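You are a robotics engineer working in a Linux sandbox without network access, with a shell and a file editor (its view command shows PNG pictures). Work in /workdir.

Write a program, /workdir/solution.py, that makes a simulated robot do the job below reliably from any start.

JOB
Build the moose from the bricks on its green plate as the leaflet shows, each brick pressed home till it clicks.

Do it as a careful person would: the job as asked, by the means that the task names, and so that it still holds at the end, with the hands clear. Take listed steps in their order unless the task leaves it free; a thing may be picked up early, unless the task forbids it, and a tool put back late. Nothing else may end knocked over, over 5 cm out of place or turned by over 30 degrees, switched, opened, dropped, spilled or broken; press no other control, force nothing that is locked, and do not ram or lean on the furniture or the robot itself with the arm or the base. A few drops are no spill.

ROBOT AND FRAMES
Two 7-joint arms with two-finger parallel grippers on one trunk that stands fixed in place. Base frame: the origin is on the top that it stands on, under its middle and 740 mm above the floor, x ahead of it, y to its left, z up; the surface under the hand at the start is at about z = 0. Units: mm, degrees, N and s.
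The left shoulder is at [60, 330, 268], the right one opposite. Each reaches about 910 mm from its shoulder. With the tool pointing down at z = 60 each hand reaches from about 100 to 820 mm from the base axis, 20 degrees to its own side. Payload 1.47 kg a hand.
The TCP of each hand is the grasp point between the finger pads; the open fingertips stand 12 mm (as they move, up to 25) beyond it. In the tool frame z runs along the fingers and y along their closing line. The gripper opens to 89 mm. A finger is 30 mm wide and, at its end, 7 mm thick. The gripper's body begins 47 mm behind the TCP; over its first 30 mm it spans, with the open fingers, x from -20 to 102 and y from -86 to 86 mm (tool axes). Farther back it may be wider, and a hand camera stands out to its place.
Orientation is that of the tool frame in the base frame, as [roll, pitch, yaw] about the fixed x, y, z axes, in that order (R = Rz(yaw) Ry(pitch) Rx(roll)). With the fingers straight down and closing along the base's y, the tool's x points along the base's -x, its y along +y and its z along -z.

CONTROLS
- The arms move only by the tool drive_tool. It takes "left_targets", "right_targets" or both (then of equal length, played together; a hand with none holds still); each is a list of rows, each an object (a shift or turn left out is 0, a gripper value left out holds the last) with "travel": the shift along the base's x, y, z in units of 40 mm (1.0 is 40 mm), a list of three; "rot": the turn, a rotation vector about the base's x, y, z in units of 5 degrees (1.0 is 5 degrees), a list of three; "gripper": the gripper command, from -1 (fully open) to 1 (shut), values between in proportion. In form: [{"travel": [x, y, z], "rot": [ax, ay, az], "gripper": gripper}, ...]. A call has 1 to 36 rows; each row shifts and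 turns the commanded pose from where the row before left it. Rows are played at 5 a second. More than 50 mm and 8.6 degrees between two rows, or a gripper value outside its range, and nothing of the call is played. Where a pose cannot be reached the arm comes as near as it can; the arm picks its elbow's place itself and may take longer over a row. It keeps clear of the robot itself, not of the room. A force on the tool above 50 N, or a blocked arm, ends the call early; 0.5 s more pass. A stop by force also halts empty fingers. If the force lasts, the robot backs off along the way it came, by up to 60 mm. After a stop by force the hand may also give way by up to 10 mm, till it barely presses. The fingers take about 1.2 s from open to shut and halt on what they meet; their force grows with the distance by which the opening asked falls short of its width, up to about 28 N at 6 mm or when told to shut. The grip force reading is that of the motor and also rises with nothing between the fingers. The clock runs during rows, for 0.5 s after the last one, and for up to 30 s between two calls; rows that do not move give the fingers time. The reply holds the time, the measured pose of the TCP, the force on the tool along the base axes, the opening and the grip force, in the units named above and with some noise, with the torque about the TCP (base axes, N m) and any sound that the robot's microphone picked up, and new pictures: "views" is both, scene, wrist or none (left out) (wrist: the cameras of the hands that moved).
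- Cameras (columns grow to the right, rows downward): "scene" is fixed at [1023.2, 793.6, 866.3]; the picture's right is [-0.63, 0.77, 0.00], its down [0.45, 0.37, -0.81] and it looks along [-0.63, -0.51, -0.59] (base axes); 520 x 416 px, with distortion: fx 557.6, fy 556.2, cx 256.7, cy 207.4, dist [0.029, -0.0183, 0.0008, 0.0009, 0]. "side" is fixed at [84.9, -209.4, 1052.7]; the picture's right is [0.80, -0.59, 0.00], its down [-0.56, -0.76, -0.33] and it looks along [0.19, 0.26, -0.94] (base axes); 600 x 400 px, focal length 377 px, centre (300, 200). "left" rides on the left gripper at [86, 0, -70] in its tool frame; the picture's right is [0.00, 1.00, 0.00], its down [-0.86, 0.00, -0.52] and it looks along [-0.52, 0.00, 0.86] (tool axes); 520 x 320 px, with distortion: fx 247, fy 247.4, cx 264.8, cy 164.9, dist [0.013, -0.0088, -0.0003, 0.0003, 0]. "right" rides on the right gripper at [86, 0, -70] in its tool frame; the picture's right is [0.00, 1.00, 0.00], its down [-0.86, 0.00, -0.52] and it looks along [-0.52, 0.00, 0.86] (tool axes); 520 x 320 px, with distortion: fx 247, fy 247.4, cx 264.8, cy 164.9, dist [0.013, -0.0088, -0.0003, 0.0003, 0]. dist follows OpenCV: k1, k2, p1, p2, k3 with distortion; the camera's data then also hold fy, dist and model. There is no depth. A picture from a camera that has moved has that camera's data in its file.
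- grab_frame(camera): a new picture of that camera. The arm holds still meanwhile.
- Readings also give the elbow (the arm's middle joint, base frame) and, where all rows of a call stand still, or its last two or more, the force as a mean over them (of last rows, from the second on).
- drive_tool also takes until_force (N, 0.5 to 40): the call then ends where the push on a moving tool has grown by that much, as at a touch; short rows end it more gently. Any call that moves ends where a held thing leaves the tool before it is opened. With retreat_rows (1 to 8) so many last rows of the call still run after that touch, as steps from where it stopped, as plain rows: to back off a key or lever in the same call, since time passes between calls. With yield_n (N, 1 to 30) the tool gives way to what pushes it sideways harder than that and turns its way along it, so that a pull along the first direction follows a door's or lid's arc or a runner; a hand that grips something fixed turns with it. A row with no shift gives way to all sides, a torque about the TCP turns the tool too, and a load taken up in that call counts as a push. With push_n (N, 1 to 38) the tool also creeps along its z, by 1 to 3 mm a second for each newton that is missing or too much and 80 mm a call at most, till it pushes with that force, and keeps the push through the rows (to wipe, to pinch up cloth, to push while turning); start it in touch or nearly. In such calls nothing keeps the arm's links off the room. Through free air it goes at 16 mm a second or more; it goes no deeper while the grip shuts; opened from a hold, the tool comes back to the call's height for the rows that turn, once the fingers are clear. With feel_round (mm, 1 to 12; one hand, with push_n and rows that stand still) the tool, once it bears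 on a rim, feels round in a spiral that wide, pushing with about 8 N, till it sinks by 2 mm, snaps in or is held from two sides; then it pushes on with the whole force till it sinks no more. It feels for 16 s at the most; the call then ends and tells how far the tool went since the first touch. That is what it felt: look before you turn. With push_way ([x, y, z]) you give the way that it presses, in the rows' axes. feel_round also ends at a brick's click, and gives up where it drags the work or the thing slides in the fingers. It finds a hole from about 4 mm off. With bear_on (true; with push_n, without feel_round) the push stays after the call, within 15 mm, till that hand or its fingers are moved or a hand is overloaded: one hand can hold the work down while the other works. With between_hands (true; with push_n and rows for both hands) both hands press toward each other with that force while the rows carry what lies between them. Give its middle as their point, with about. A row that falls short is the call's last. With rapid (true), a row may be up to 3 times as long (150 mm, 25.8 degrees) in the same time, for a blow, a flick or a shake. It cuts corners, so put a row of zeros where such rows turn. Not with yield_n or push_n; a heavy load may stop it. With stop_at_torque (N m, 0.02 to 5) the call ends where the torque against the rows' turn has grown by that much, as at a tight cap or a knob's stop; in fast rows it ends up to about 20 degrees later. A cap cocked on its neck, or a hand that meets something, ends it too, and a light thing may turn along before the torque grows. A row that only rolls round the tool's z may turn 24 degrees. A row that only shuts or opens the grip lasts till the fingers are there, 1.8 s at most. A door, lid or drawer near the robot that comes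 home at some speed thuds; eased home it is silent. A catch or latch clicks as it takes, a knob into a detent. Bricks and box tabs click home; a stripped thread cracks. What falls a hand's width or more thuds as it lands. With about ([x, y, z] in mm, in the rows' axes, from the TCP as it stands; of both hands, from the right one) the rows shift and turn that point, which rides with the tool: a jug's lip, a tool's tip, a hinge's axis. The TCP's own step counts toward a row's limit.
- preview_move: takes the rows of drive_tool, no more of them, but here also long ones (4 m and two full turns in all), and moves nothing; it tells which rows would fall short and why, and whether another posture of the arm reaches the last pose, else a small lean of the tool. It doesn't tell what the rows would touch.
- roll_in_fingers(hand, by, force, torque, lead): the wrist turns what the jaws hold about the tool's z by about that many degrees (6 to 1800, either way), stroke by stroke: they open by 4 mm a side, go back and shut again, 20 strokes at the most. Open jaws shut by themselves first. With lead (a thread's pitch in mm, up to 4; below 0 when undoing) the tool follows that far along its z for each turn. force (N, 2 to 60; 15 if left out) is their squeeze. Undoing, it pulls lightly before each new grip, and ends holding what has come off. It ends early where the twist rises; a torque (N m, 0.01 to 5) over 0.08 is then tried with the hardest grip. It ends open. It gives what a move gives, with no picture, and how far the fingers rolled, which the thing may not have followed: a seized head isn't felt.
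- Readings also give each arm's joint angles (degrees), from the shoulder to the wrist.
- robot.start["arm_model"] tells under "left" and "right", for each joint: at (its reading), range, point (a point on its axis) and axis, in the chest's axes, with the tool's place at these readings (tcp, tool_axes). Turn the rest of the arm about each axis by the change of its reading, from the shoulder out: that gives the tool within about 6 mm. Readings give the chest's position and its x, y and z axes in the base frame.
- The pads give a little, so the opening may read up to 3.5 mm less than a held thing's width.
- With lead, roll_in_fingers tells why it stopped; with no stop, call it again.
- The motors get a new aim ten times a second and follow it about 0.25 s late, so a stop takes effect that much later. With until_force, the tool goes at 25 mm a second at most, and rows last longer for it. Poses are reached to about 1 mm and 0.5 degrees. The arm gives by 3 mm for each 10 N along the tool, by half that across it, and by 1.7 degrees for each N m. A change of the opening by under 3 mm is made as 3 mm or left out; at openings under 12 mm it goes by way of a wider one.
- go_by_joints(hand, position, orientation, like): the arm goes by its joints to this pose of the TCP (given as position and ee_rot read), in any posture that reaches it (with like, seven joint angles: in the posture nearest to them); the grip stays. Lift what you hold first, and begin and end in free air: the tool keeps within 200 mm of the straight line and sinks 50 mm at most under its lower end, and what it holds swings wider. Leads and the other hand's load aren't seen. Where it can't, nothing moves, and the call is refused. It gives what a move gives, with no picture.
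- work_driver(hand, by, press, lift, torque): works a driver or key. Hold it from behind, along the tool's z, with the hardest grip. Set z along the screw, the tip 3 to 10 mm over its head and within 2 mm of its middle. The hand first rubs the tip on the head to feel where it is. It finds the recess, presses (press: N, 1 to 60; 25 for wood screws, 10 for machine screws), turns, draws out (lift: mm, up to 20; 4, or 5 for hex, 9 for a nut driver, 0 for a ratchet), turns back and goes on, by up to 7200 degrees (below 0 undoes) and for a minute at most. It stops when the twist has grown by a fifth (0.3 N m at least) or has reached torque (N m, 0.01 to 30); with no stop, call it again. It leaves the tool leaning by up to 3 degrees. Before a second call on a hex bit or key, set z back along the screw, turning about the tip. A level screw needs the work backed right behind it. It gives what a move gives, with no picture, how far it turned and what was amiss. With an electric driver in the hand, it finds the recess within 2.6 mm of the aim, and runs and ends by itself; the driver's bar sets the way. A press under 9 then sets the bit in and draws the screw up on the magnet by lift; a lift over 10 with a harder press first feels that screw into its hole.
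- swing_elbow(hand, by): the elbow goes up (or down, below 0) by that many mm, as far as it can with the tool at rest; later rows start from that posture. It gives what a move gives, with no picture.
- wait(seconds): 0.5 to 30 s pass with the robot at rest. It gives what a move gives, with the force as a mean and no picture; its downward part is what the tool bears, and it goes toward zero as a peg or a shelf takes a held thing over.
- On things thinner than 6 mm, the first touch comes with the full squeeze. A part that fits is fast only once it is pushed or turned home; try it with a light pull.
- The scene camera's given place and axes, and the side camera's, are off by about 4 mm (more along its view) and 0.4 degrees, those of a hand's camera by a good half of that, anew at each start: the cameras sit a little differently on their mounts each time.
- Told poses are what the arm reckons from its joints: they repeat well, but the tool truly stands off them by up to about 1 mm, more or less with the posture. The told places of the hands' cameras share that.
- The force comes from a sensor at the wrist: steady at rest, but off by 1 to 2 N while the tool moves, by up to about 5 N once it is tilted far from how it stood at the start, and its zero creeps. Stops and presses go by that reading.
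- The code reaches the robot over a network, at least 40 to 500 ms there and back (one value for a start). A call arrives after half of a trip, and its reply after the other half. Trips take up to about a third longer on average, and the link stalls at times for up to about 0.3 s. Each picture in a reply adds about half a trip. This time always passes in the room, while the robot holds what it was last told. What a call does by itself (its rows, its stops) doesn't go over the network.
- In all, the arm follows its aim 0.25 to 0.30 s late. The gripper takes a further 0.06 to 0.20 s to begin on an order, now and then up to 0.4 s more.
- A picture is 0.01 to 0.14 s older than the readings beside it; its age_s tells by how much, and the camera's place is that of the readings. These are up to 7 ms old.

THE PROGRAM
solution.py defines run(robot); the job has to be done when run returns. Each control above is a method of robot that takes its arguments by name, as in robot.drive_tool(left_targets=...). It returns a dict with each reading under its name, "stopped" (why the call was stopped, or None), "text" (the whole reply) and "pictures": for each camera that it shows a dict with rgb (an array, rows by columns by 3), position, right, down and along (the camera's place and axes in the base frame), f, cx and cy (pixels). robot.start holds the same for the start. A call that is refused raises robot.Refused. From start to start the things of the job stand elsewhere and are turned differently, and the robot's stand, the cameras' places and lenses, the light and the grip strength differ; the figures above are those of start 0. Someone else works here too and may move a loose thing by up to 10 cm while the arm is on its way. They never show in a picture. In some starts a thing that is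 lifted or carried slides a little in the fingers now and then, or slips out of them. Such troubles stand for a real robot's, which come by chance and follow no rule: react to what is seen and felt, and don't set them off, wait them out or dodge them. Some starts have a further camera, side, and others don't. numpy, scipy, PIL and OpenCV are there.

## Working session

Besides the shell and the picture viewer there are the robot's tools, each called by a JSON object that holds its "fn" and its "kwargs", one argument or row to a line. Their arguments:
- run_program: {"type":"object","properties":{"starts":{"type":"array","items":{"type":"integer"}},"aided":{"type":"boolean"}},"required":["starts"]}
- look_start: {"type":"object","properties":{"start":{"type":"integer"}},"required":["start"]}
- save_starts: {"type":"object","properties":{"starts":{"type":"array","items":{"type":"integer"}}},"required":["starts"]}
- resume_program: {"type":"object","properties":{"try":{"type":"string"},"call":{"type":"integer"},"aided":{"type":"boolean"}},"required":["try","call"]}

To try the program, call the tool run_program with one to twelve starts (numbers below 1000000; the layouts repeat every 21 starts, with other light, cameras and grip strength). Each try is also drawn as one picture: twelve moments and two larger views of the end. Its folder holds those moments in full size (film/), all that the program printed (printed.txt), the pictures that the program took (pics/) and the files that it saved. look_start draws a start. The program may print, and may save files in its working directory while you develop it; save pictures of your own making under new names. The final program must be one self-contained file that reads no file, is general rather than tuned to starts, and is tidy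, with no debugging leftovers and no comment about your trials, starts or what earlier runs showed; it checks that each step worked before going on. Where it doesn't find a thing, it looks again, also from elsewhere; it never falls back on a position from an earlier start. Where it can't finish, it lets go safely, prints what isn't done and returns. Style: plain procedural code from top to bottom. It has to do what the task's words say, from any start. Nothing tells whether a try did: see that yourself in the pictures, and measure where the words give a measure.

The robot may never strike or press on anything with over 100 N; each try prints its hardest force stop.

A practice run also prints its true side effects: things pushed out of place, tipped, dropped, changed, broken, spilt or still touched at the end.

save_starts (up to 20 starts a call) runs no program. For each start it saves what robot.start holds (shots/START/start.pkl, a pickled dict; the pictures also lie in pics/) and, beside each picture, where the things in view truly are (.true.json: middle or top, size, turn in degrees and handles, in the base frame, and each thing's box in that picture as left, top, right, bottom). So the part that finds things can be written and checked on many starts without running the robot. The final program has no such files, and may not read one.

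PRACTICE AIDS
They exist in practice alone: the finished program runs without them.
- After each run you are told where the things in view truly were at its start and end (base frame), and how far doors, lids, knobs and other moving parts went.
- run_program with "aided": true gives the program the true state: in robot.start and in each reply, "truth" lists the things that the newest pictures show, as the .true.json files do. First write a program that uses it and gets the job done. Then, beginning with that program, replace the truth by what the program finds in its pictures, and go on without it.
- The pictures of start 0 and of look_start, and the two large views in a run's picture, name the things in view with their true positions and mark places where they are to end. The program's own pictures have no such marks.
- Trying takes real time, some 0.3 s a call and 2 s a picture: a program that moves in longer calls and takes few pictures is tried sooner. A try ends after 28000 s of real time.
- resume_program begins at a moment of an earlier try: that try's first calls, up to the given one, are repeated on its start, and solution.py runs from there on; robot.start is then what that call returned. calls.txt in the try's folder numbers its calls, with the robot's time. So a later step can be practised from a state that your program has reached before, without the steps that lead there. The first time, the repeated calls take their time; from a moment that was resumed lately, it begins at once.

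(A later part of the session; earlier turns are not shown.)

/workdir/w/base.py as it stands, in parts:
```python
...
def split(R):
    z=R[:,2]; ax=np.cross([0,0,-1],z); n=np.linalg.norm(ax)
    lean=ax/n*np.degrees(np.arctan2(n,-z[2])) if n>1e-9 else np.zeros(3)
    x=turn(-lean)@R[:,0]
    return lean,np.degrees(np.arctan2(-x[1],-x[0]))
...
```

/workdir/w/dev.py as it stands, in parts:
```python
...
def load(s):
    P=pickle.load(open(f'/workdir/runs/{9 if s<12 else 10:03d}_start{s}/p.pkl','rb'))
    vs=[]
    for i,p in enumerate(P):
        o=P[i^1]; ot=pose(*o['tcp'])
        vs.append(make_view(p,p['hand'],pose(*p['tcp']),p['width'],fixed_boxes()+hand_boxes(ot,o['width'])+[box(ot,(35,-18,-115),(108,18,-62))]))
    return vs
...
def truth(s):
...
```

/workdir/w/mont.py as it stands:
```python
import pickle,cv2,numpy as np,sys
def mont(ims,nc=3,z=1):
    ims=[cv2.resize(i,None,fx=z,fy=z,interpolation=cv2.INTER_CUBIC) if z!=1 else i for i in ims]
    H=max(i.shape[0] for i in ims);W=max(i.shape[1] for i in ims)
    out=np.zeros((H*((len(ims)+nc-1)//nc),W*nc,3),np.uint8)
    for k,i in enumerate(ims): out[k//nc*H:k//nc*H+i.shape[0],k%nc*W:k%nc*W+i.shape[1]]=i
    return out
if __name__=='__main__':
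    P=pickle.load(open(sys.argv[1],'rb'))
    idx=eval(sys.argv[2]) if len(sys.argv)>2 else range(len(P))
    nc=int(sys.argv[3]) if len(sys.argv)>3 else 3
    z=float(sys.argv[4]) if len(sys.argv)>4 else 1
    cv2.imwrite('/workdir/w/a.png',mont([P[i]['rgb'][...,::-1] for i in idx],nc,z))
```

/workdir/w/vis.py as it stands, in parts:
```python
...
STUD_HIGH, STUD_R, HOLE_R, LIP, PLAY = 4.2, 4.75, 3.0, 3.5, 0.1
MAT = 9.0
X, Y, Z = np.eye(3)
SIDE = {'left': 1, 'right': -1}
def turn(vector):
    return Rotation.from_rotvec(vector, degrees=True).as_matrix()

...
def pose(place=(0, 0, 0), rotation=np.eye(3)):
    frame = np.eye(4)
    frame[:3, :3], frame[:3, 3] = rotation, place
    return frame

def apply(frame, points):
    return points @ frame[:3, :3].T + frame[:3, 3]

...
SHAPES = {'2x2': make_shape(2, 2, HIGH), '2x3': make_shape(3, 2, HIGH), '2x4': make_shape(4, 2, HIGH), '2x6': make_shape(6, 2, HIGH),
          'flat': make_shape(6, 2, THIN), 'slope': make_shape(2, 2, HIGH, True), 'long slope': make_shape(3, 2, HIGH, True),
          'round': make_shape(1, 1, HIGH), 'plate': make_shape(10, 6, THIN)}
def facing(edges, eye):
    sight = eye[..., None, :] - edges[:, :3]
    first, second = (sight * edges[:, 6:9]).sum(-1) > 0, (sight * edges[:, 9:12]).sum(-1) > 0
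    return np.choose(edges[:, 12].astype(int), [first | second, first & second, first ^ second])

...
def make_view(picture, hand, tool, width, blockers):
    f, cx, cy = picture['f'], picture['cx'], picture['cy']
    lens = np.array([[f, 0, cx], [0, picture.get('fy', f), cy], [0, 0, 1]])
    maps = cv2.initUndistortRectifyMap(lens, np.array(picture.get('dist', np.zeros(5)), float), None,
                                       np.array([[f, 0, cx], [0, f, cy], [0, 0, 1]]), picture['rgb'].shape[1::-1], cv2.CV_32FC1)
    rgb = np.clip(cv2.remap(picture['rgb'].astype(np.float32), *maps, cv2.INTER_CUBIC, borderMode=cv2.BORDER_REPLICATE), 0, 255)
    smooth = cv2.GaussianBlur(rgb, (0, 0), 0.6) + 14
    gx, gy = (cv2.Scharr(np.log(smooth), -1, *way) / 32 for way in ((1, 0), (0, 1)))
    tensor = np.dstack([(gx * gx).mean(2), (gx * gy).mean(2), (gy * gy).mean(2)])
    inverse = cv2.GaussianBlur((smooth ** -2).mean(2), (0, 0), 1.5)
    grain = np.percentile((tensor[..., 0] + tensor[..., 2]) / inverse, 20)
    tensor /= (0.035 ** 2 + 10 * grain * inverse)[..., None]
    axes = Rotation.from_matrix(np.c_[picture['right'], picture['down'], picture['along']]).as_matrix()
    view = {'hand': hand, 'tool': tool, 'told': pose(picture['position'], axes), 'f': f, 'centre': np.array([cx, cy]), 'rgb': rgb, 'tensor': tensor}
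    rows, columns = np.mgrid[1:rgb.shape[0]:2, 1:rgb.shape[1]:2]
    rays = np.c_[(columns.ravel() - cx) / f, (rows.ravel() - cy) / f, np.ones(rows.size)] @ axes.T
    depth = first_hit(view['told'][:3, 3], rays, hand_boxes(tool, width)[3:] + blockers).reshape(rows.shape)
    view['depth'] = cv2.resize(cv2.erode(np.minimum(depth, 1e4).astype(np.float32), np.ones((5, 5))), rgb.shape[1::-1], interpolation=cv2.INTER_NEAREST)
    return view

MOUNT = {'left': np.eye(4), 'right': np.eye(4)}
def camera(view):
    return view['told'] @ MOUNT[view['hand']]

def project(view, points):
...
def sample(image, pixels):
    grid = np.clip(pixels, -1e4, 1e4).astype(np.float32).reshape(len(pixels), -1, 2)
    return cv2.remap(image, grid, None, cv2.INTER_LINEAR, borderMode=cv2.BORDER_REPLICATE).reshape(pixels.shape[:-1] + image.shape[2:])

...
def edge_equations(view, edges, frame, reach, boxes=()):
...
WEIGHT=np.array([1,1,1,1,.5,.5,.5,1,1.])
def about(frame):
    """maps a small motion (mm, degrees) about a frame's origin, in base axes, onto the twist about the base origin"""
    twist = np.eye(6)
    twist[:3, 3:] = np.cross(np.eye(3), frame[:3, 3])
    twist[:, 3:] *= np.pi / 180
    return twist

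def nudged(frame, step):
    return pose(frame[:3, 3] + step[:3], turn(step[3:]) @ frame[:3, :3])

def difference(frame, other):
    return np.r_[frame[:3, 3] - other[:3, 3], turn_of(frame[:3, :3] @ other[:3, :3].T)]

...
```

View /workdir/w/a.png

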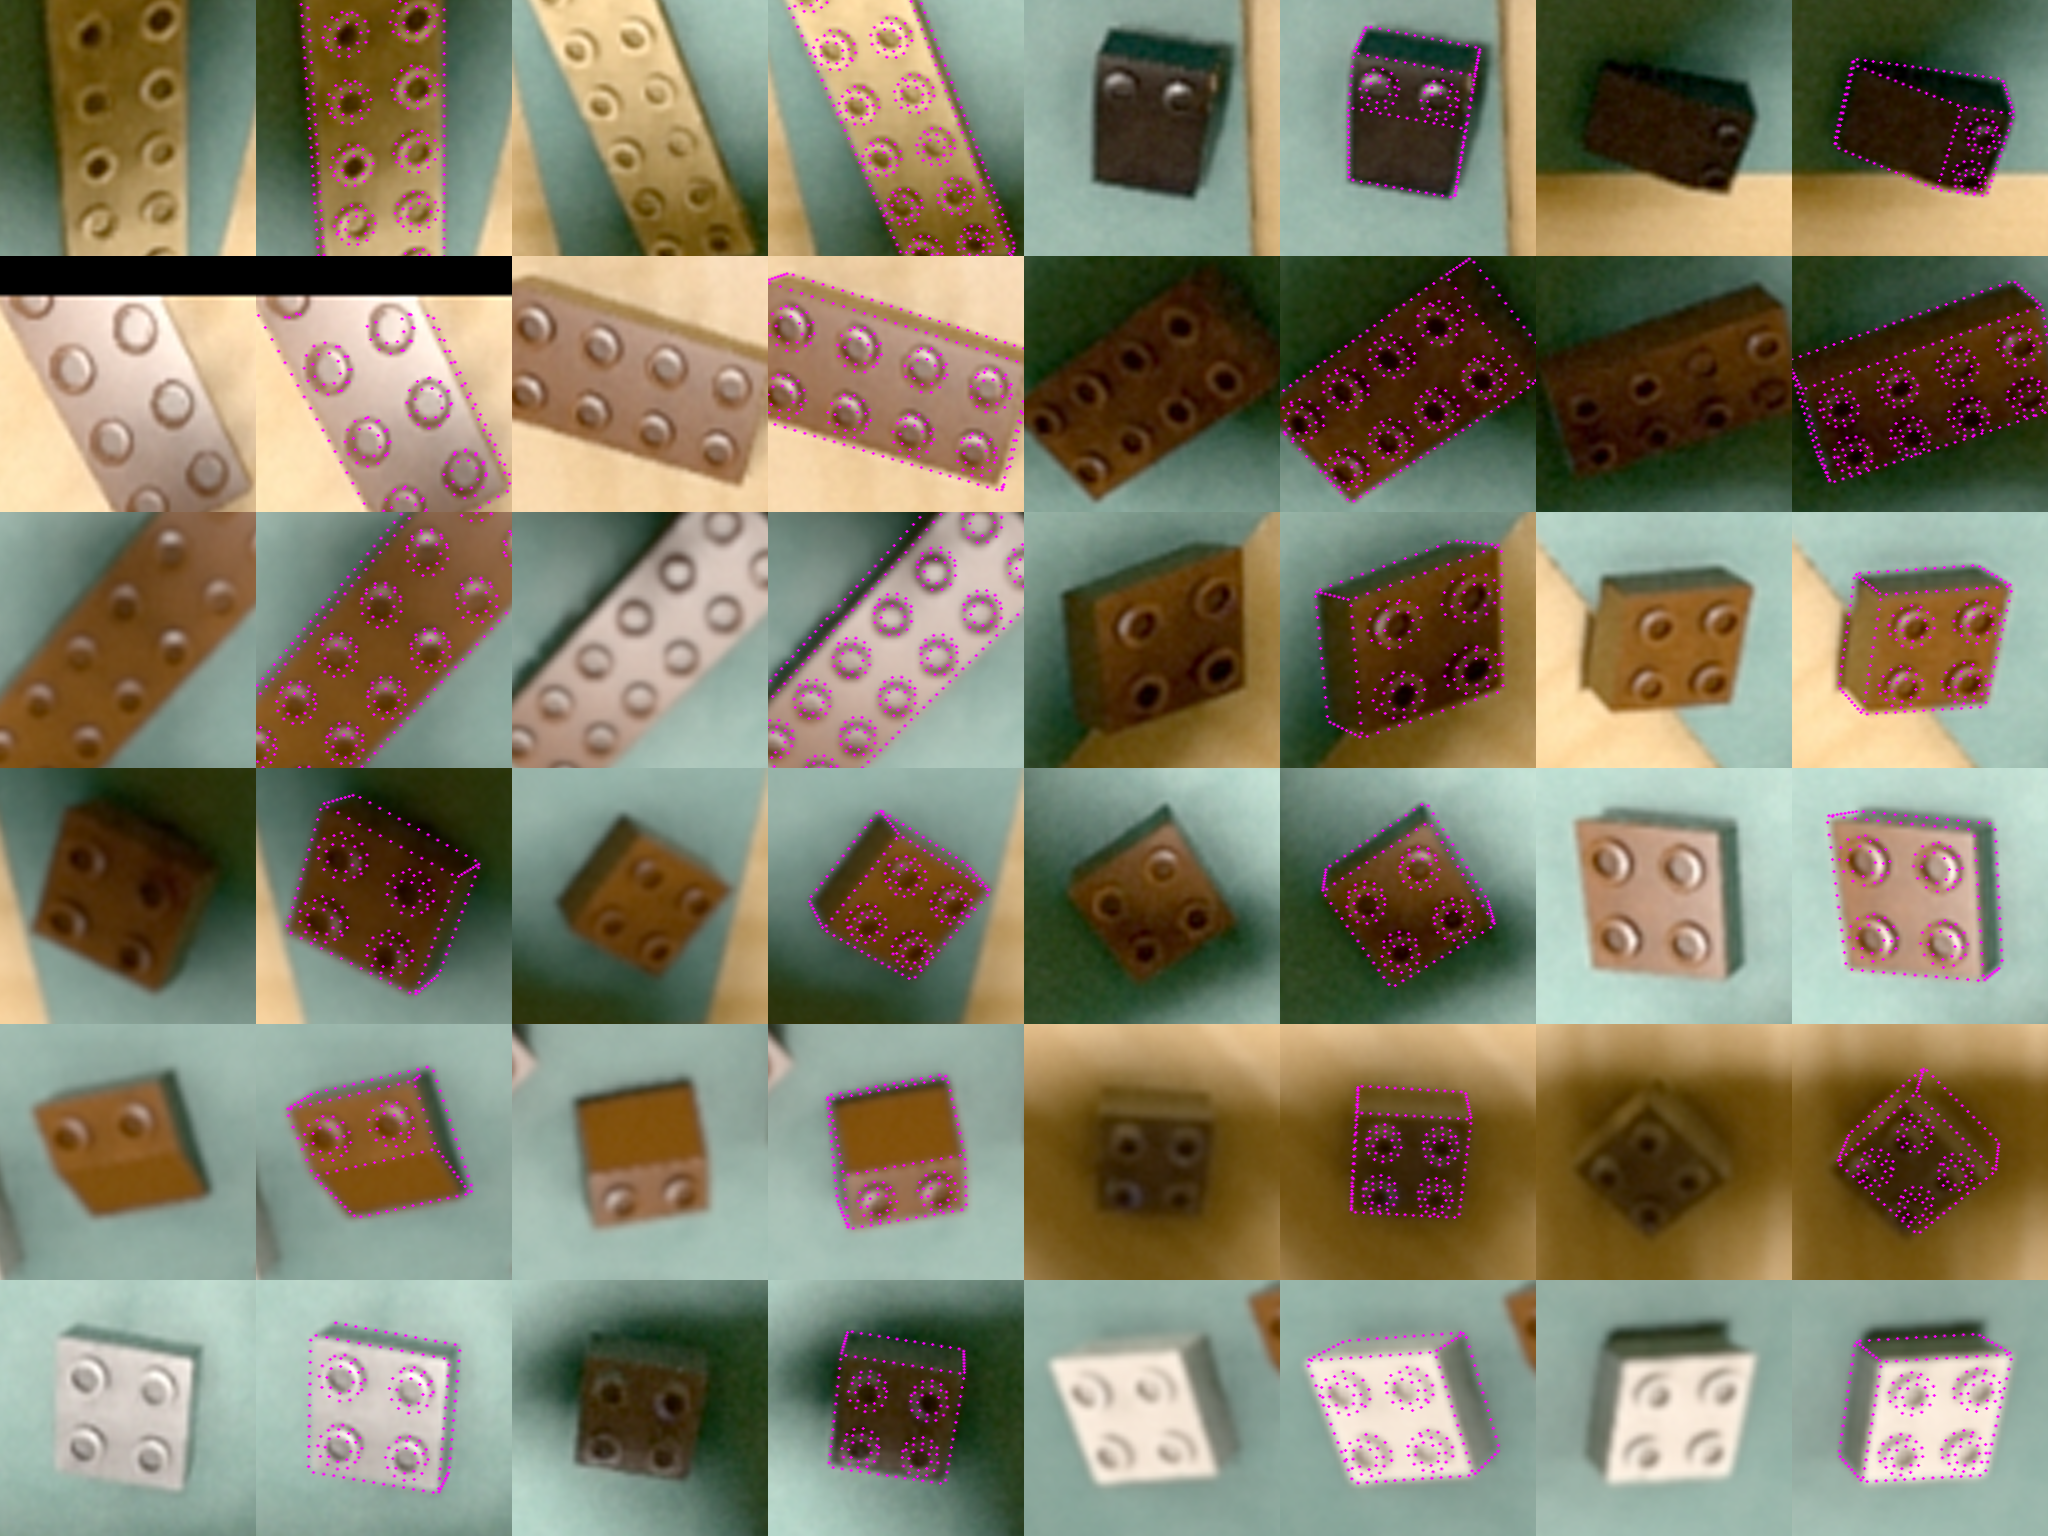

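```bash
cd /workdir; python3 - <<'E'
import re
s=open('w/vis.py').read()
old=s[s.index("    smooth = cv2.GaussianBlur(rgb"):s.index("    axes = Rotation")]
new='''    smooth = cv2.GaussianBlur(rgb, (0, 0), 0.6)
    level = cv2.GaussianBlur(rgb, (0, 0), 2.5) + 14
    gx, gy = (cv2.Scharr(smooth, -1, *way) / 32 / level for way in ((1, 0), (0, 1)))
    tensor = np.dstack([(gx * gx).mean(2), (gx * gy).mean(2), (gy * gy).mean(2)])
    inverse = (level ** -2).mean(2)
    grain = np.percentile((tensor[..., 0] + tensor[..., 2]) / inverse, 20)
    tensor /= (FLOOR ** 2 + GRAIN * grain * inverse)[..., None]
'''
s=s.replace(old,new).replace("MAT = 9.0","MAT = 9.0\nFLOOR, GRAIN = 0.035, 10")
s+='''

def views_of(views, place, radius=20, most=5):
    ring = place + radius * np.array([[0, 0, 0], X, Y, -X, -Y])
    rated = [(np.linalg.norm(camera(view)[:3, 3] - place) / project(view, ring)[2].mean().clip(1e-3) ** 2, k) for k, view in enumerate(views) if project(view, ring)[2].mean() > 0.5]
    return [views[k] for _, k in sorted(rated)[:most]]

def grid_points(low, high, step, z):
    xs, ys = np.meshgrid(np.arange(low[0], high[0], step), np.arange(low[1], high[1], step), indexing='ij')
    return np.dstack([xs, ys, np.full(xs.shape, z)]).astype(float)

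AREA = (-80, -700), (580, 700)
CELL = 4

def chart(views, measure, z):
    """Each view's measure on the cells of the work area, and how well the view sees them."""
    points = grid_points(*AREA, CELL, z)
    values, weights = [], []
    for view in views:
        pixels, depth, seen = project(view, points)
        values.append(sample(measure(view), pixels))
        weights.append(seen * (250 / np.linalg.norm(points - camera(view)[:3, 3], axis=-1)) ** 4)
    return np.array(values), np.array(weights)

def share(views, measure, z):
    values, weights = chart(views, measure, z)
    return (values * weights).sum(0) / (weights.sum(0) + 0.02)

def greenness(view):
    red, green, blue = cv2.split(cv2.GaussianBlur(view['rgb'], (0, 0), 1.5))
    return (green - np.maximum(red, blue) > 0.33 * green + 4).astype(np.float32)

def tealness(view):
    red, green, blue = cv2.split(cv2.GaussianBlur(view['rgb'], (0, 0), 0.8))
    return (green > 1.05 * red + 1).astype(np.float32)

def largest_patch(mask):
    count, labels, stats, _ = cv2.connectedComponentsWithStats(mask.astype(np.uint8))
    return labels == 1 + stats[1:, cv2.CC_STAT_AREA].argmax() if count > 1 else mask

def rectangle(mask):
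    (u, v), sides, angle = cv2.minAreaRect(np.argwhere(mask).astype(np.float32) * CELL)
    if sides[0] < sides[1]:
        sides, angle = sides[::-1], angle + 90
    return pose((u + AREA[0][0], v + AREA[0][1], 0), turn(Z * angle)), (np.array(sides) + CELL) / 2

def corners(shape):
    a, b, h = shape['half']
    return np.array([(x, y, z) for x in (-a, a) for y in (-b, b) for z in (0, 2 * h)])

def search(views, shape, frames, shift, step=1.5):
    """The best places of these poses of a shape when they are slid level by up to shift."""
    edges = shape['edges']
    middle = apply(frames[0], Z * shape['height'] * 0.8)
    size = fft.next_fast_len(int(2 * (np.linalg.norm(shape['half']) + shift + 12) / step))
    low = middle[:2] - size * step / 2
    points = edges[:, :3] @ frames[:, :3, :3].transpose(0, 2, 1) + frames[:, None, :3, 3]
    tangents = edges[:, 3:6] @ frames[:, :3, :3].transpose(0, 2, 1)
    spectrum, norm = 0, 1e-6
    for view in views:
        eye = camera(view)[:3, 3]
        pixels, depth, seen = project(view, grid_points(low, low + (size - 0.5) * step, step, middle[2]))
        scale = view['f'] / depth[size // 2, size // 2]
        field = sample(cv2.GaussianBlur(view['field'], (0, 0), 0.6 * step * scale), pixels) * seen[..., None]
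        pixels, _, seen = project(view, points)
        along = (project(view, points + tangents * 0.5)[0] - pixels) @ [1, 1j] * 2 / scale
        weight = WEIGHT[edges[:, 13].astype(int)] * np.abs(along) * facing(edges, ((eye - frames[:, :3, 3])[:, None] @ frames[:, :3, :3])[:, 0])
        cast = eye + (points - eye) * ((middle[2] - eye[2]) / (points[..., 2:] - eye[2]))
        cells = np.rint((cast[..., :2] - low) / step).astype(int) % size
        templates = np.zeros((len(frames), size, size), np.complex64)
        np.add.at(templates, (np.arange(len(frames))[:, None], cells[..., 0], cells[..., 1]), (-weight * np.exp(2j * np.angle(along))).astype(np.complex64))
        spectrum = spectrum + fft.fft2(templates, overwrite_x=True).conj() * fft.fft2(field[..., 0] + 1j * field[..., 1])
        norm = norm + weight.sum(1)
    slides = np.arange(-int(shift / step), int(shift / step) + 1)
    scores = fft.ifft2(spectrum, overwrite_x=True).real[:, slides[:, None], slides].reshape(len(frames), -1) / np.sqrt(norm)[:, None]
    found = []
    for k in np.argsort(-scores.max(1)):
        i, j = divmod(scores[k].argmax(), len(slides))
        found.append((scores[k].max(), pose((slides[i] * step, slides[j] * step, 0)) @ frames[k]))
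    return found

def calibrate(views, frame):
    """Fit the mounts of both hand cameras and the plate's pose to views of the plate."""
    edges = SHAPES['plate']['edges']
    mounts = np.zeros(12)
    stiffness = np.r_[[1e-3] * 6, np.tile([1 / 4] * 3 + [1 / 0.08] * 3, 2)]
    for reach in (7, 7, 5, 4, 3, 3, 2, 2, 1.5, 1, 1, 0.7):
        normal, pull = np.diag(stiffness), -stiffness * np.r_[np.zeros(6), mounts]
        for view in views:
            slopes, offsets, weights = edge_equations(view, edges[edges[:, 13] < 4] if reach > 2.5 else edges, frame, reach)
            eye, first = camera(view), 6 if view['hand'] == 'left' else 12
            full = np.zeros((len(slopes), 18))
            full[:, :6] = slopes @ about(frame)
            full[:, first:first + 6] = -slopes @ about(eye) @ np.kron(np.eye(2), eye[:3, :3])
            weighted = full.T * weights * 20 / (weights.sum() + 20)
            normal, pull = normal + weighted @ full, pull + weighted @ offsets
        step = np.linalg.solve(normal, pull)
        frame, mounts = nudged(frame, step[:6]), mounts + step[6:]
        MOUNT.update(left=nudged(np.eye(4), mounts[:6]), right=nudged(np.eye(4), mounts[6:]))
    return frame
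'''
s=s.replace("'rgb': rgb, 'tensor': tensor}","'rgb': rgb, 'tensor': tensor,\n            'field': np.dstack([tensor[..., 0] - tensor[..., 2], 2 * tensor[..., 1]]) / (tensor[..., :1] + tensor[..., 2:] + 1)}")
open('w/vis.py','w').write(s)
E
cat > w/t2.py <<'E'
from dev import *
import time
ims=[];cal={}
for s in range(21):
    t0=time.time()
    MOUNT.update(left=np.eye(4),right=np.eye(4))
    vs=load(s); T=truth(s); tp=[t for t in T if t['shape']=='plate'][0]
    g=share(vs,greenness,15); m=share(vs,tealness,9)
    f,h=rectangle(largest_patch(g>.35)); f[2,3]=9
    mf,mh=rectangle(largest_patch(cv2.morphologyEx((m>.5).astype(np.uint8),cv2.MORPH_OPEN,np.ones((3,3)))))
    pv=[v for hd in SIDE for v in views_of([v for v in vs if v['hand']==hd],f[:3,3],60,6)]
    f2=calibrate(pv,f)
    c=apply(f2,Z*5.3)
    yaw=lambda f:np.degrees(np.arctan2(f[1,0],f[0,0]))
    print(s,len(pv),np.round(h*2),'coarse',np.round(f[:2,3]-tp['centre'][:2]),'fine',np.round(c-tp['centre'],1),round((yaw(f2)-yaw(tp['pose'])+90)%180-90,1),'tilt %.1f'%np.degrees(np.arccos(f2[2,2])),'z %.1f'%f2[2,3],
      *[np.round(difference(MOUNT[k],np.eye(4)),1) for k in SIDE],'mat',np.round(mf[:2,3]),np.round(mh*2),round(yaw(mf),1),'%.1fs'%(time.time()-t0))
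    cal[s]=dict(MOUNT=dict(MOUNT),plate=f2,mat=(mf,mh))
    ims.append((np.dstack([m,g,g*0])*255).astype(np.uint8))
pickle.dump(cal,open('cal.pkl','wb'))
cv2.imwrite('/workdir/w/a.png',mont(ims,5))
E
cd w; time python3 t2.py
```

```text
0 9 [195. 167.] coarse [37. -1.] fine [42.9 -0.  11.2] 9.2 tilt 1.2 z 17.9 [ 2.7  1.4 -2.1 -0.2  0.5  0. ] [-0.7 -0.   3.   0.1  0.4 -1. ] mat [312.  46.] [856. 444.] 90.0 1.5s
1 7 [252. 181.] coarse [ 50. -17.] fine [ 46.6 -19.6   1.7] 62.9 tilt 2.5 z 10.5 [ 0.1 -0.8 -0.1  0.1  0.  -0.1] [ 0.6 -1.4 -1.2  0.1 -0.   0.1] mat [ 320. -120.] [860. 340.] 90.0 1.4s
2 8 [166. 101.] coarse [-1.  1.] fine [-0.4 -0.7 -1.9] 0.0 tilt 0.5 z 6.8 [ 2.6 -1.2  1.2  0.2  0.3 -0.1] [ 1.4 -1.2 -2.7 -0.   0.   0.1] mat [370. -20.] [860. 344.] 90.0 1.3s
3 7 [221. 203.] coarse [-7. 21.] fine [-11.9  25.4  -1.9] 47.3 tilt 5.7 z 6.9 [ 0.2 -2.4 -1.4  0.2  0.1  0. ] [-0.4 -0.1 -0.1  0.  -0.   0. ] mat [370. 132.] [860. 344.] 90.0 1.2s
4 10 [167. 103.] coarse [-0.  2.] fine [-0.3  0.   2.7] 0.4 tilt 0.2 z 11.4 [ 0.9  0.7 -1.9 -0.1  0.2 -0.1] [ 1.5  1.4  3.1 -0.  -0.   0.1] mat [370.  30.] [864. 344.] 90.0 1.2s
5 9 [160. 108.] coarse [ 0. -4.] fine [-0.1 -0.  -1.2] -0.0 tilt 0.3 z 7.5 [-0.4 -2.2 -0.6  0.2  0.1 -0.1] [ 0.3  1.5  0.2  0.1  0.  -0.1] mat [368. -70.] [856. 340.] 90.0 1.2s
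6 6 [188. 168.] coarse [17. -7.] fine [26.5 -6.5 -8.9] 89.9 tilt 16.8 z 0.0 [0. 0. 0. 0. 0. 0.] [-1.3 -3.3 -2.   0.3  0.3 -0.9] mat [ 370. -140.] [859. 340.] 89.6 1.2s
7 10 [164. 100.] coarse [ 0. -3.] fine [ 0.5 -0.7  1.9] 0.5 tilt 0.1 z 10.6 [ 0.2 -0.8  3.2  0.   0.1  0.1] [ 0.6  0.9 -3.2 -0.3 -0.1  0.2] mat [372.  30.] [856. 348.] 90.0 1.3s
8 10 [164. 100.] coarse [4. 3.] fine [ 0.9 -0.1 -2.2] 0.4 tilt 0.2 z 6.5 [ 0.   0.6 -1.6 -0.2  0.2  0.1] [3.  0.5 2.3 0.2 0.1 0. ] mat [372. -20.] [860. 340.] 90.0 1.2s
9 8 [252. 244.] coarse [-12. -43.] fine [-11.8 -33.5  -8. ] -89.2 tilt 3.4 z 0.7 [-2.7 -4.7  2.1  0.6 -0.4 -0.3] [ 0.2 -0.5 -5.3 -0.  -0.   0.1] mat [372. -70.] [856. 340.] 90.0 1.2s
10 8 [188. 100.] coarse [ -2. -13.] fine [-0.2  0.  -0.1] 0.4 tilt 0.6 z 8.6 [ 0.4 -1.  -0.6 -0.1  0.1 -0. ] [-0.   0.1  0.1 -0.  -0.1  0.1] mat [320. -20.] [860. 340.] 90.0 1.2s
11 8 [195. 101.] coarse [-6. 14.] fine [-0.1  0.1  0.2] -0.3 tilt 0.4 z 8.9 [-1.1 -0.4 -0.3  0.1  0.2 -0.1] [ 1.4 -0.3 -0.1  0.   0.2  0.1] mat [320. -20.] [860. 340.] 90.0 1.2s
12 10 [160. 100.] coarse [0. 1.] fine [1.1 0.9 2.4] 0.5 tilt 0.4 z 11.1 [-0.9 -0.8  1.3 -0.2  0.3 -0.2] [ 1.3 -0.3 -2.   0.   0.1 -0.3] mat [370. -20.] [860. 344.] 90.0 1.2s
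13 8 [247. 240.] coarse [ 13. -37.] fine [ 10.7 -38.4  -3. ] -18.2 tilt 3.7 z 5.7 [-0.7  0.1  0.4 -0.  -0.1  0. ] [ 1.8 -0.9 -0.8  0.   0.2  0. ] mat [368. -70.] [856. 340.] 90.0 1.2s
14 10 [164. 100.] coarse [0. 1.] fine [ 0.2  0.2 -1.1] 0.6 tilt 0.2 z 7.6 [-2.4 -1.  -0.3  0.2 -0.  -0.2] [ 1.4 -1.  -0.9 -0.2 -0.2 -0.2] mat [368.  30.] [856. 340.] 90.0 1.2s
15 9 [197. 152.] coarse [ 25. -21.] fine [ 22.7 -17.6  11.3] 2.6 tilt 2.9 z 20.0 [ 1.5 -0.6 -1.7 -0.3  0.3 -0.6] [-2.8 -2.2  0.1  0.1 -0.2 -0.2] mat [328. -70.] [860. 429.] 90.6 1.2s
16 6 [275. 250.] coarse [52. 26.] fine [53.8 28.3 -4.4] -87.8 tilt 4.5 z 4.3 [0. 0. 0. 0. 0. 0.] [ 2.6 -4.5 -2.7  0.3  0.2  0.1] mat [ 320. -220.] [860. 340.] 90.0 1.2s
17 7 [196. 160.] coarse [22. 13.] fine [20.8  2.1  1.9] 1.5 tilt 2.7 z 10.6 [-2.2 -1.1 -0.2  0.3  0.1 -0.8] [ 0.7  3.4  1.6 -0.3  0.2 -0.2] mat [372. 132.] [860. 348.] 90.0 1.2s
18 10 [263. 167.] coarse [ -8. -38.] fine [-11.4 -37.2  -0.3] -35.3 tilt 1.0 z 8.4 [-0.8  1.2  1.3  0.1 -0.3  0.4] [ 0.2  0.8 -0.  -0.1 -0.1  0.3] mat [370. -72.] [860. 344.] 90.0 1.2s
19 7 [240. 138.] coarse [-11. -39.] fine [-10.4 -35.3  12.2] 0.7 tilt 9.1 z 20.9 [-0.3 -0.7 -0.2  0.   0.  -0.1] [-0.9 -0.4 -0.5  0.1 -0.3  0.3] mat [370. -70.] [856. 336.] 90.0 1.2s
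20 8 [164. 100.] coarse [1. 1.] fine [0.4 0.3 0.9] 0.2 tilt 0.3 z 9.6 [-0.4  1.  -0.4  0.   0.   0.1] [ 2.  -1.2  0.2  0.2  0.1 -0. ] mat [368.   6.] [864. 348.] 90.0 1.2s
real	0m26.398s
user	0m26.760s
sys	0m1.229s
```

View /workdir/w/a.png

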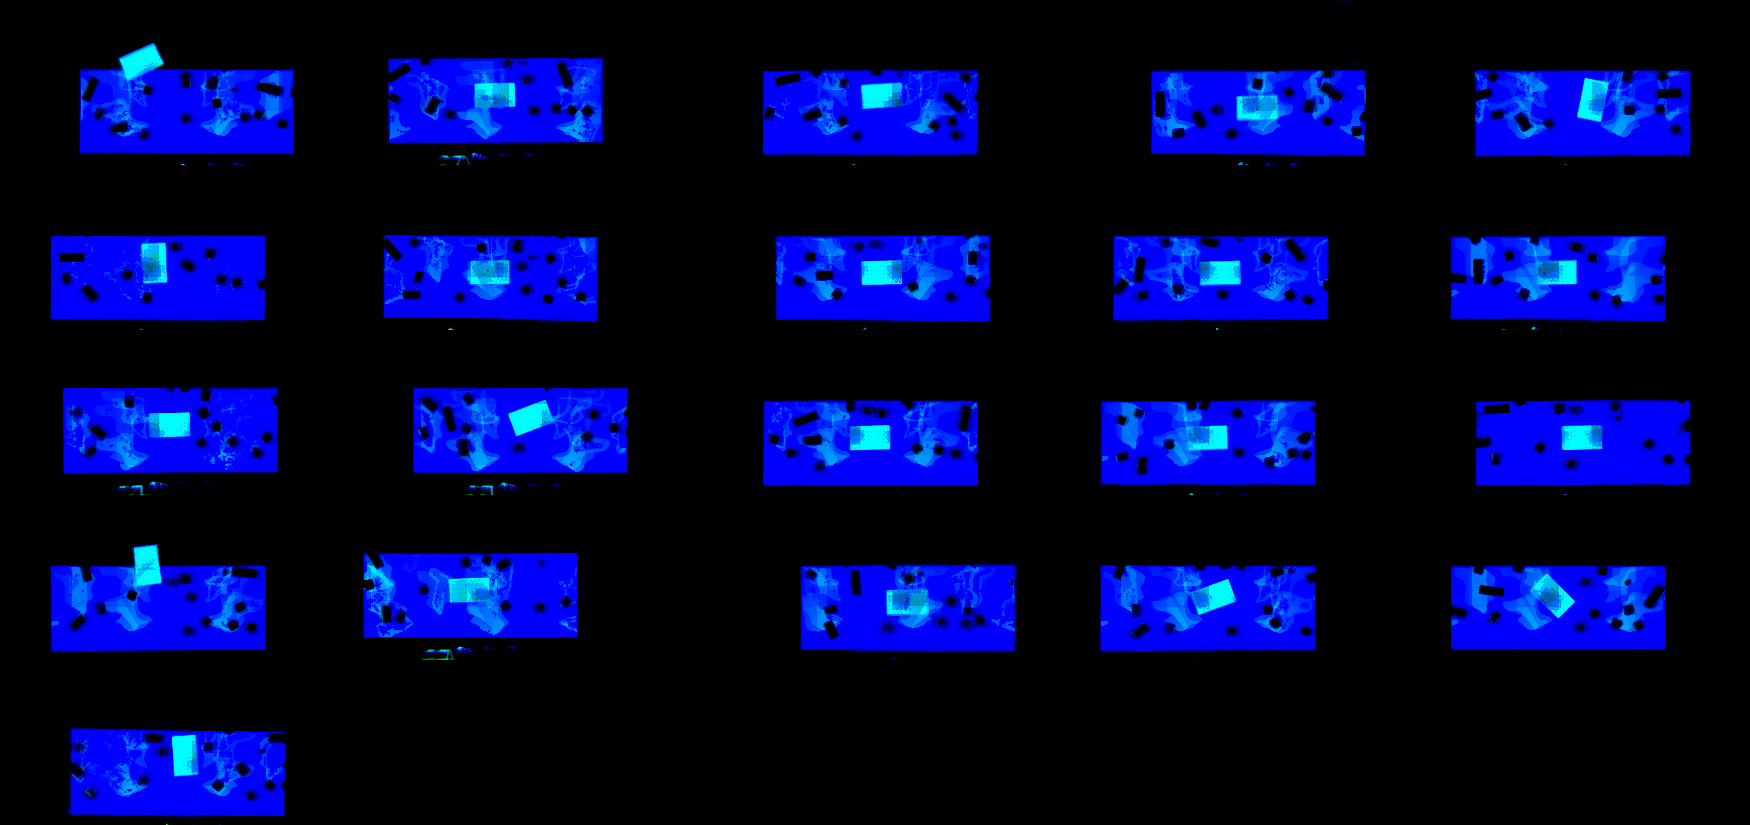

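```bash
cd /workdir; cat > w/t3.py <<'E'
from dev import *
ims=[]
for s in range(0,21,2):
    vs=load(s)
    val,w=chart(vs,lambda v:cv2.GaussianBlur(v['rgb'],(0,0),1.2),12)
    w=w*(val.mean(-1)+5)
    m=(val*w[...,None]).sum(0)/(w.sum(0)[...,None]+.1)
    r,g,b=cv2.split(m)
    gr=(g-np.maximum(r,b))/(g+10); te=(g-r)/(g+10)
    ims+=[m[...,::-1].astype(np.uint8),cv2.cvtColor(np.clip(gr*400,0,255).astype(np.uint8),cv2.COLOR_GRAY2BGR),cv2.cvtColor(np.clip(128+te*400,0,255).astype(np.uint8),cv2.COLOR_GRAY2BGR)]
cv2.imwrite('/workdir/w/a.png',mont(ims,6))
E
cd w; time python3 t3.py
```

```text
real	0m11.846s
user	0m11.986s
sys	0m0.777s
```

View /workdir/w/a.png

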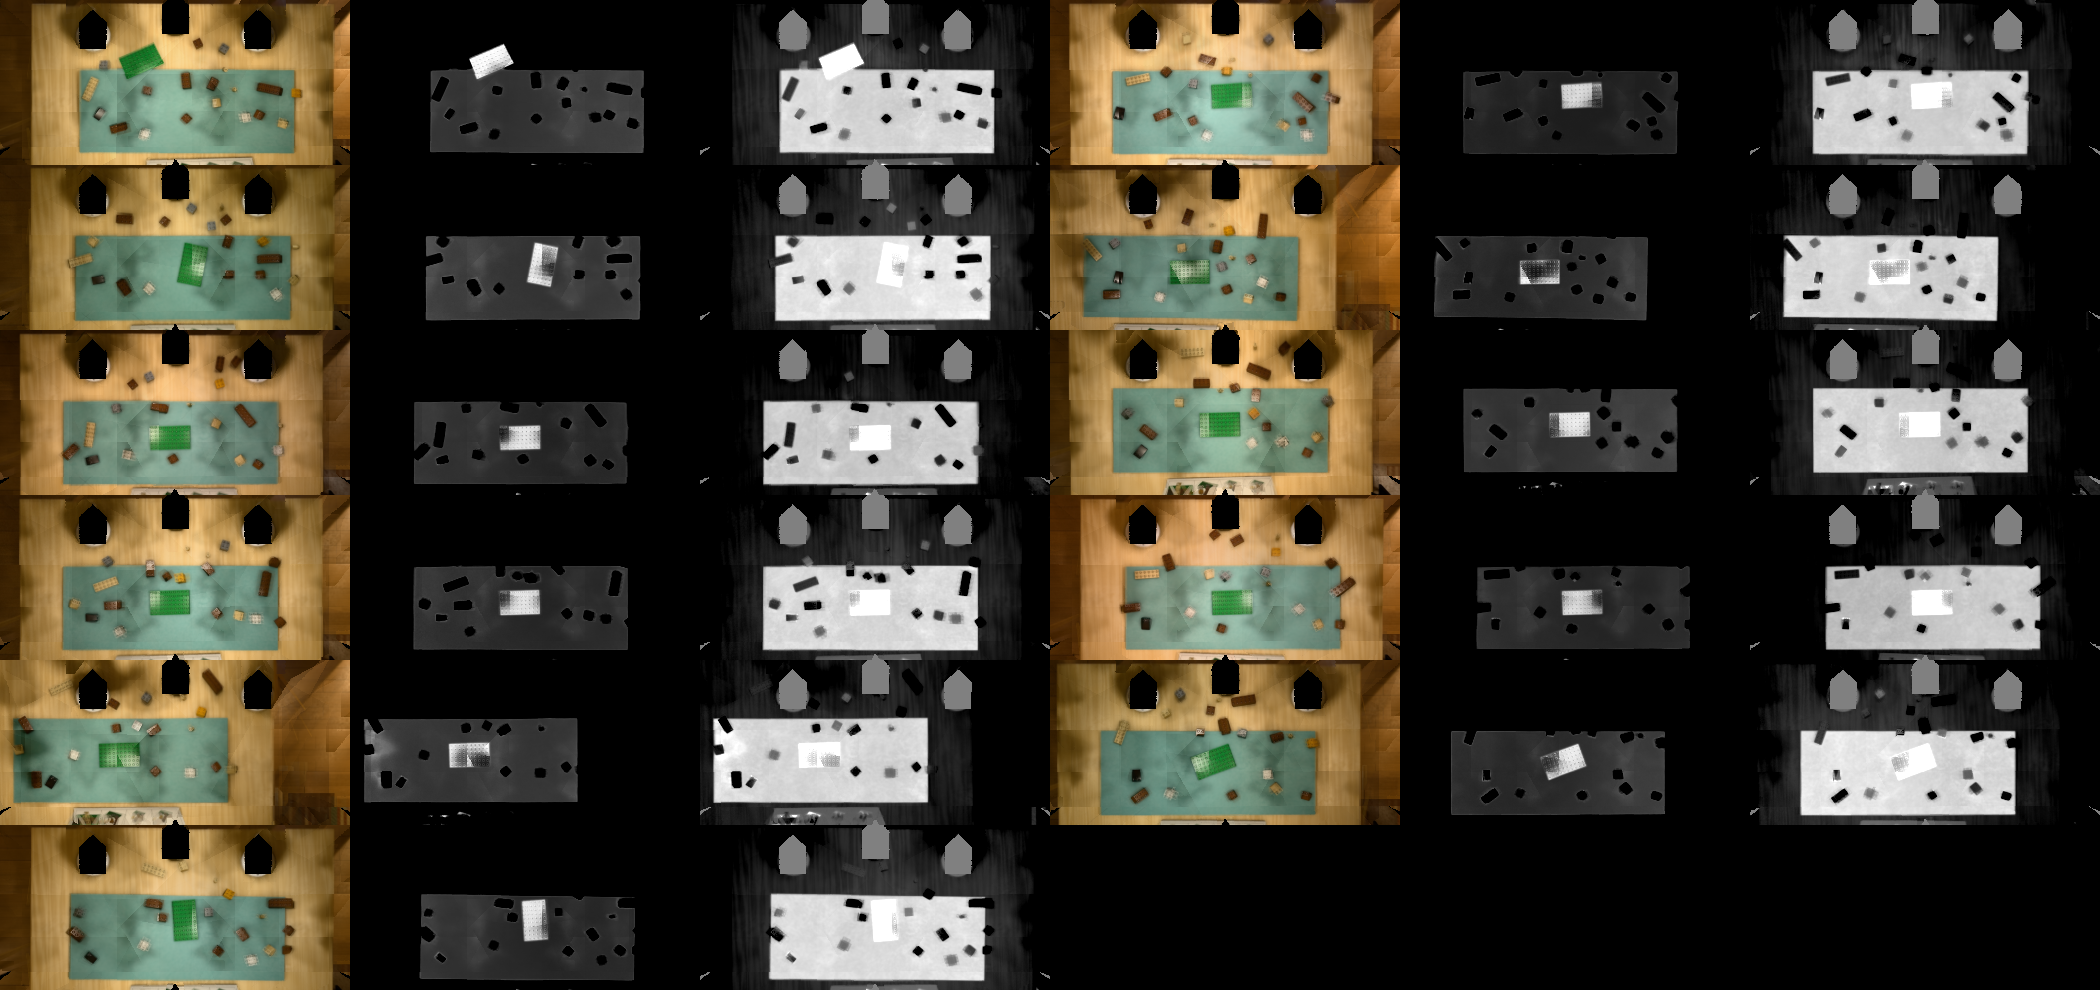

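```bash
cd /workdir; python3 - <<'E'
s=open('w/vis.py').read()
old=s[s.index("def share("):s.index("def largest_patch")]
new='''def mosaic(views):
    colours, weights = chart(views, lambda view: cv2.GaussianBlur(view['rgb'], (0, 0), 1.2), MAT)
    weights = weights * (colours.mean(-1) + 5)
    return cv2.split(((colours * weights[..., None]).sum(0) / (weights.sum(0)[..., None] + 0.1)).astype(np.float32))

def cell_place(index):
    return np.array([AREA[0][0] + index[0] * CELL, AREA[0][1] + index[1] * CELL, 0.0])

def peak(values):
    return cell_place(np.unravel_index(values.argmax(), values.shape))

def cornerness(view):
    tensor = view['tensor'] / (view['tensor'][..., :1] + view['tensor'][..., 2:] + 4)
    xx, xy, yy = cv2.split(cv2.GaussianBlur(tensor, (0, 0), 5))
    return xx + yy - np.hypot(xx - yy, 2 * xy)

def clutter(views):
    values, weights = chart(views, cornerness, 20)
    return np.exp((np.log(values + 0.01) * weights).sum(0) / (weights.sum(0) + 1e-6)) * (weights.sum(0) > 0.05)

def find_mat(views):
    red, green, blue = mosaic(views)
    mask = cv2.morphologyEx((green > 1.08 * red).astype(np.uint8), cv2.MORPH_OPEN, np.ones((3, 3)))
    mask = largest_patch(mask)
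    mask &= (mask.sum(1) > 0.45 * mask.sum(1).max())[:, None] & (mask.sum(0) > 0.45 * mask.sum(0).max())
    return rectangle(mask)

def resting(shape, rotation, place, ground):
    points = corners(shape) @ rotation.T
    return pose(np.r_[place[:2] - points[:, :2].mean(0), ground - points[:, 2].min()], rotation)

def find_plate(views):
    red, green, blue = mosaic(views)
    place = peak(cv2.blur(np.clip(green - np.maximum(red, blue), 0, None), (24, 24)))
    near = views_of(views, place, 60, 4)
    shape = SHAPES['plate']
    return search(near, shape, np.array([resting(shape, turn(Z * yaw), place, MAT - 2) for yaw in range(0, 180, 3)]), 50, 2.5)[0]

'''
s=s.replace(old,new)
s=s.replace("(np.array(sides) + CELL) / 2","np.array(sides) / 2")
open('w/vis.py','w').write(s)
E
cat > w/t2.py <<'E'
from dev import *
import time
ims=[];cal={}
for s in range(21):
    t0=time.time()
    MOUNT.update(left=np.eye(4),right=np.eye(4))
    vs=load(s); T=truth(s); tp=[t for t in T if t['shape']=='plate'][0]
    sc,f=find_plate(vs)
    pv=[v for hd in SIDE for v in views_of([v for v in vs if v['hand']==hd],f[:3,3],60,6)]
    f2=calibrate(pv,f)
    if f2[2,2]>np.cos(np.radians(2)):
        for k in SIDE: MOUNT[k]=MOUNT[k]@pose((f2[2,3]-9)*np.array([0,-.514,.857]))
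        f2[2,3]=9
    mf,mh=find_mat(vs)
    c=apply(f2,Z*5.3)
    yaw=lambda f:np.degrees(np.arctan2(f[1,0],f[0,0]))
    print(s,len(pv),'%.1f'%sc,'coarse',np.round(f[:2,3]-tp['centre'][:2]),'fine',np.round(c-tp['centre'],1),round((yaw(f2)-yaw(tp['pose'])+90)%180-90,1),'tilt %.1f'%np.degrees(np.arccos(f2[2,2])),'z %.1f'%f2[2,3],
      *[np.round(difference(MOUNT[k],np.eye(4)),1) for k in SIDE],'mat',np.round(mf[:2,3]),np.round(mh*2),round(yaw(mf),1),'%.1fs'%(time.time()-t0))
    cal[s]=dict(MOUNT=dict(MOUNT),plate=f2,mat=(mf,mh))
    c=clutter(vs); im=cv2.cvtColor(np.clip(np.sqrt(c)*500,0,255).astype(np.uint8),cv2.COLOR_GRAY2BGR)
    im=cv2.resize(im,None,fx=1.5,fy=1.5)
    for t in T: cv2.circle(im,tuple(((t['centre'][:2]-AREA[0])/CELL*1.5)[::-1].astype(int).tolist()),1,(0,0,255),-1)
    ims.append(im)
pickle.dump(cal,open('cal.pkl','wb'))
cv2.imwrite('/workdir/w/a.png',mont(ims,4))
E
cd w; time python3 t2.py
```

```text
0 8 10.3 coarse [-2.  2.] fine [-1.4 -0.1 -4. ] 0.3 tilt 4.9 z 2.7 [ 0.2 -0.8  1.1  0.2 -0.  -0. ] [ 1.2 -2.2 -2.9  0.1  0.2 -0.1] mat [364.  46.] [852. 328.] 90.0 1.7s
1 8 16.4 coarse [0. 0.] fine [0.2 0.  0.3] 0.6 tilt 0.7 z 9.0 [-0.5 -0.9 -1.9  0.   0.1  0.1] [ 0.9  1.5  0.5  0.1  0.1 -0. ] mat [ 320. -120.] [856. 336.] 90.0 1.5s
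2 8 18.2 coarse [-3.  2.] fine [-0.4 -0.7  0.3] 0.0 tilt 0.5 z 9.0 [ 2.6 -0.  -0.7  0.2  0.3 -0.1] [ 1.4 -0.1 -4.6 -0.   0.   0.1] mat [370. -22.] [852. 332.] 90.0 1.4s
3 7 12.4 coarse [2. 0.] fine [-1.1  0.5  0.3] 0.4 tilt 0.5 z 9.0 [-0.9  1.6  5.7 -0.3  0.1 -0.2] [-0.4  0.1  0.3 -0.2 -0.2 -0.2] mat [368. 132.] [848. 336.] 90.0 1.4s
4 9 14.8 coarse [-2.  2.] fine [-0.2  0.1  0.3] 0.4 tilt 0.1 z 9.0 [ 0.7 -0.4  0.  -0.1  0.3 -0.1] [ 1.5  0.1  5.  -0.  -0.   0.1] mat [370.  30.] [852. 332.] 90.0 1.5s
5 9 17.0 coarse [ 1. -1.] fine [-0.1 -0.   0.3] -0.0 tilt 0.4 z 9.0 [-0.4 -1.5 -1.8  0.2  0.1 -0.1] [ 0.3  2.2 -1.1  0.1  0.  -0.1] mat [370. -70.] [852. 332.] 90.0 1.5s
6 7 11.8 coarse [ 1. -2.] fine [ 0.1 -0.   0.3] -0.2 tilt 0.2 z 9.0 [-1.   1.5 -3.2  0.1 -0.2 -0.1] [ 0.5  3.4 -5.3  0.  -0.1  0.2] mat [ 368. -140.] [856. 336.] 90.0 1.4s
7 10 17.2 coarse [ 2. -2.] fine [ 0.5 -0.7  0.3] 0.5 tilt 0.1 z 9.0 [ 0.2 -1.6  4.6  0.   0.1  0.1] [ 0.6  0.1 -1.7 -0.3 -0.1  0.2] mat [370.  30.] [852. 332.] 90.0 1.5s
8 10 17.0 coarse [2. 4.] fine [ 0.9 -0.1  0.3] 0.4 tilt 0.2 z 9.0 [ 0.   1.9 -3.7 -0.2  0.2  0.1] [3.  1.8 0.2 0.2 0.1 0. ] mat [370. -18.] [852. 332.] 90.0 1.4s
9 11 13.7 coarse [ 0. -2.] fine [ 0.2 -0.9  0.3] 0.4 tilt 0.2 z 9.0 [ 0.7 -0.7  2.4  0.1  0.  -0.1] [ 0.6  2.7 -6.  -0.2 -0.  -0.1] mat [370. -70.] [852. 332.] 90.0 1.5s
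10 8 20.6 coarse [-2. -1.] fine [-0.2  0.   0.3] 0.4 tilt 0.6 z 9.0 [ 0.4 -0.8 -1.  -0.1  0.1 -0. ] [-0.   0.3 -0.3 -0.  -0.1  0.1] mat [320. -22.] [852. 336.] 90.0 1.5s
11 8 19.9 coarse [-0.  0.] fine [-0.1  0.1  0.3] -0.3 tilt 0.4 z 9.0 [-1.1 -0.3 -0.4  0.1  0.2 -0.1] [ 1.4 -0.3 -0.2  0.   0.2  0.1] mat [320. -22.] [852. 336.] 90.0 1.5s
12 10 17.2 coarse [0. 1.] fine [1.1 0.9 0.3] 0.5 tilt 0.4 z 9.0 [-0.9 -1.9  3.1 -0.2  0.3 -0.2] [ 1.3 -1.4 -0.2  0.   0.1 -0.3] mat [370. -20.] [856. 332.] 90.0 1.6s
13 11 13.7 coarse [2. 0.] fine [0.4 0.4 0.3] 0.5 tilt 0.4 z 9.0 [-0.8 -0.6 -0.9 -0.1  0.  -0.1] [ 1.3  3.   0.  -0.   0.1  0. ] mat [370. -70.] [852. 332.] 90.0 1.5s
14 10 19.3 coarse [ 2. -1.] fine [0.2 0.1 0.3] 0.6 tilt 0.2 z 9.0 [-2.4 -0.2 -1.6  0.2 -0.  -0.3] [ 1.4 -0.3 -2.  -0.2 -0.2 -0.2] mat [370.  30.] [852. 332.] 90.0 1.6s
15 9 12.0 coarse [0. 2.] fine [0.8 0.2 1.4] -0.5 tilt 5.8 z 10.1 [-1.3 -0.4 -2.8 -0.1  0.2  0.1] [ 0.4  1.9  3.7 -0.1  0.   0.3] mat [372. -70.] [852. 336.] 90.0 1.6s
16 6 15.2 coarse [-0. -2.] fine [ 0.2 -0.3  0.3] 0.4 tilt 0.3 z 9.0 [ 0.   0.8 -1.3  0.   0.   0. ] [-1.   1.  -1.2 -0.  -0.  -0. ] mat [ 320. -220.] [856. 336.] 90.0 1.6s
17 8 9.5 coarse [-4. -2.] fine [ 0.2 -0.2  0.3] 0.5 tilt 0.4 z 9.0 [ 1.3 -4.1  2.5  0.1  0.2 -0.1] [ 0.5 -0.5  2.2 -0.2 -0.1 -0.2] mat [370. 130.] [852. 332.] 90.0 1.5s
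18 9 17.1 coarse [ 2. -1.] fine [-0.1  0.1  0.3] -0.1 tilt 0.3 z 9.0 [-0.5  0.5  0.1  0.1  0.1  0.2] [-0.1  1.7  4.   0.  -0.1  0. ] mat [370. -70.] [852. 332.] 90.0 1.5s
19 10 18.7 coarse [1. 0.] fine [0.1 0.6 0.3] 0.1 tilt 0.2 z 9.0 [-1.6  1.8 -3.2 -0.  -0.1 -0.1] [-0.2  1.5 -3.5  0.1  0.  -0.1] mat [370. -70.] [852. 332.] 90.0 1.5s
20 8 14.6 coarse [0. 2.] fine [0.4 0.3 0.3] 0.2 tilt 0.3 z 9.0 [-0.4  0.7  0.1  0.   0.   0.1] [ 2.  -1.5  0.7  0.2  0.1 -0. ] mat [370.   6.] [852. 332.] 90.0 1.5s
real	0m37.423s
user	0m42.436s
sys	0m1.429s
```

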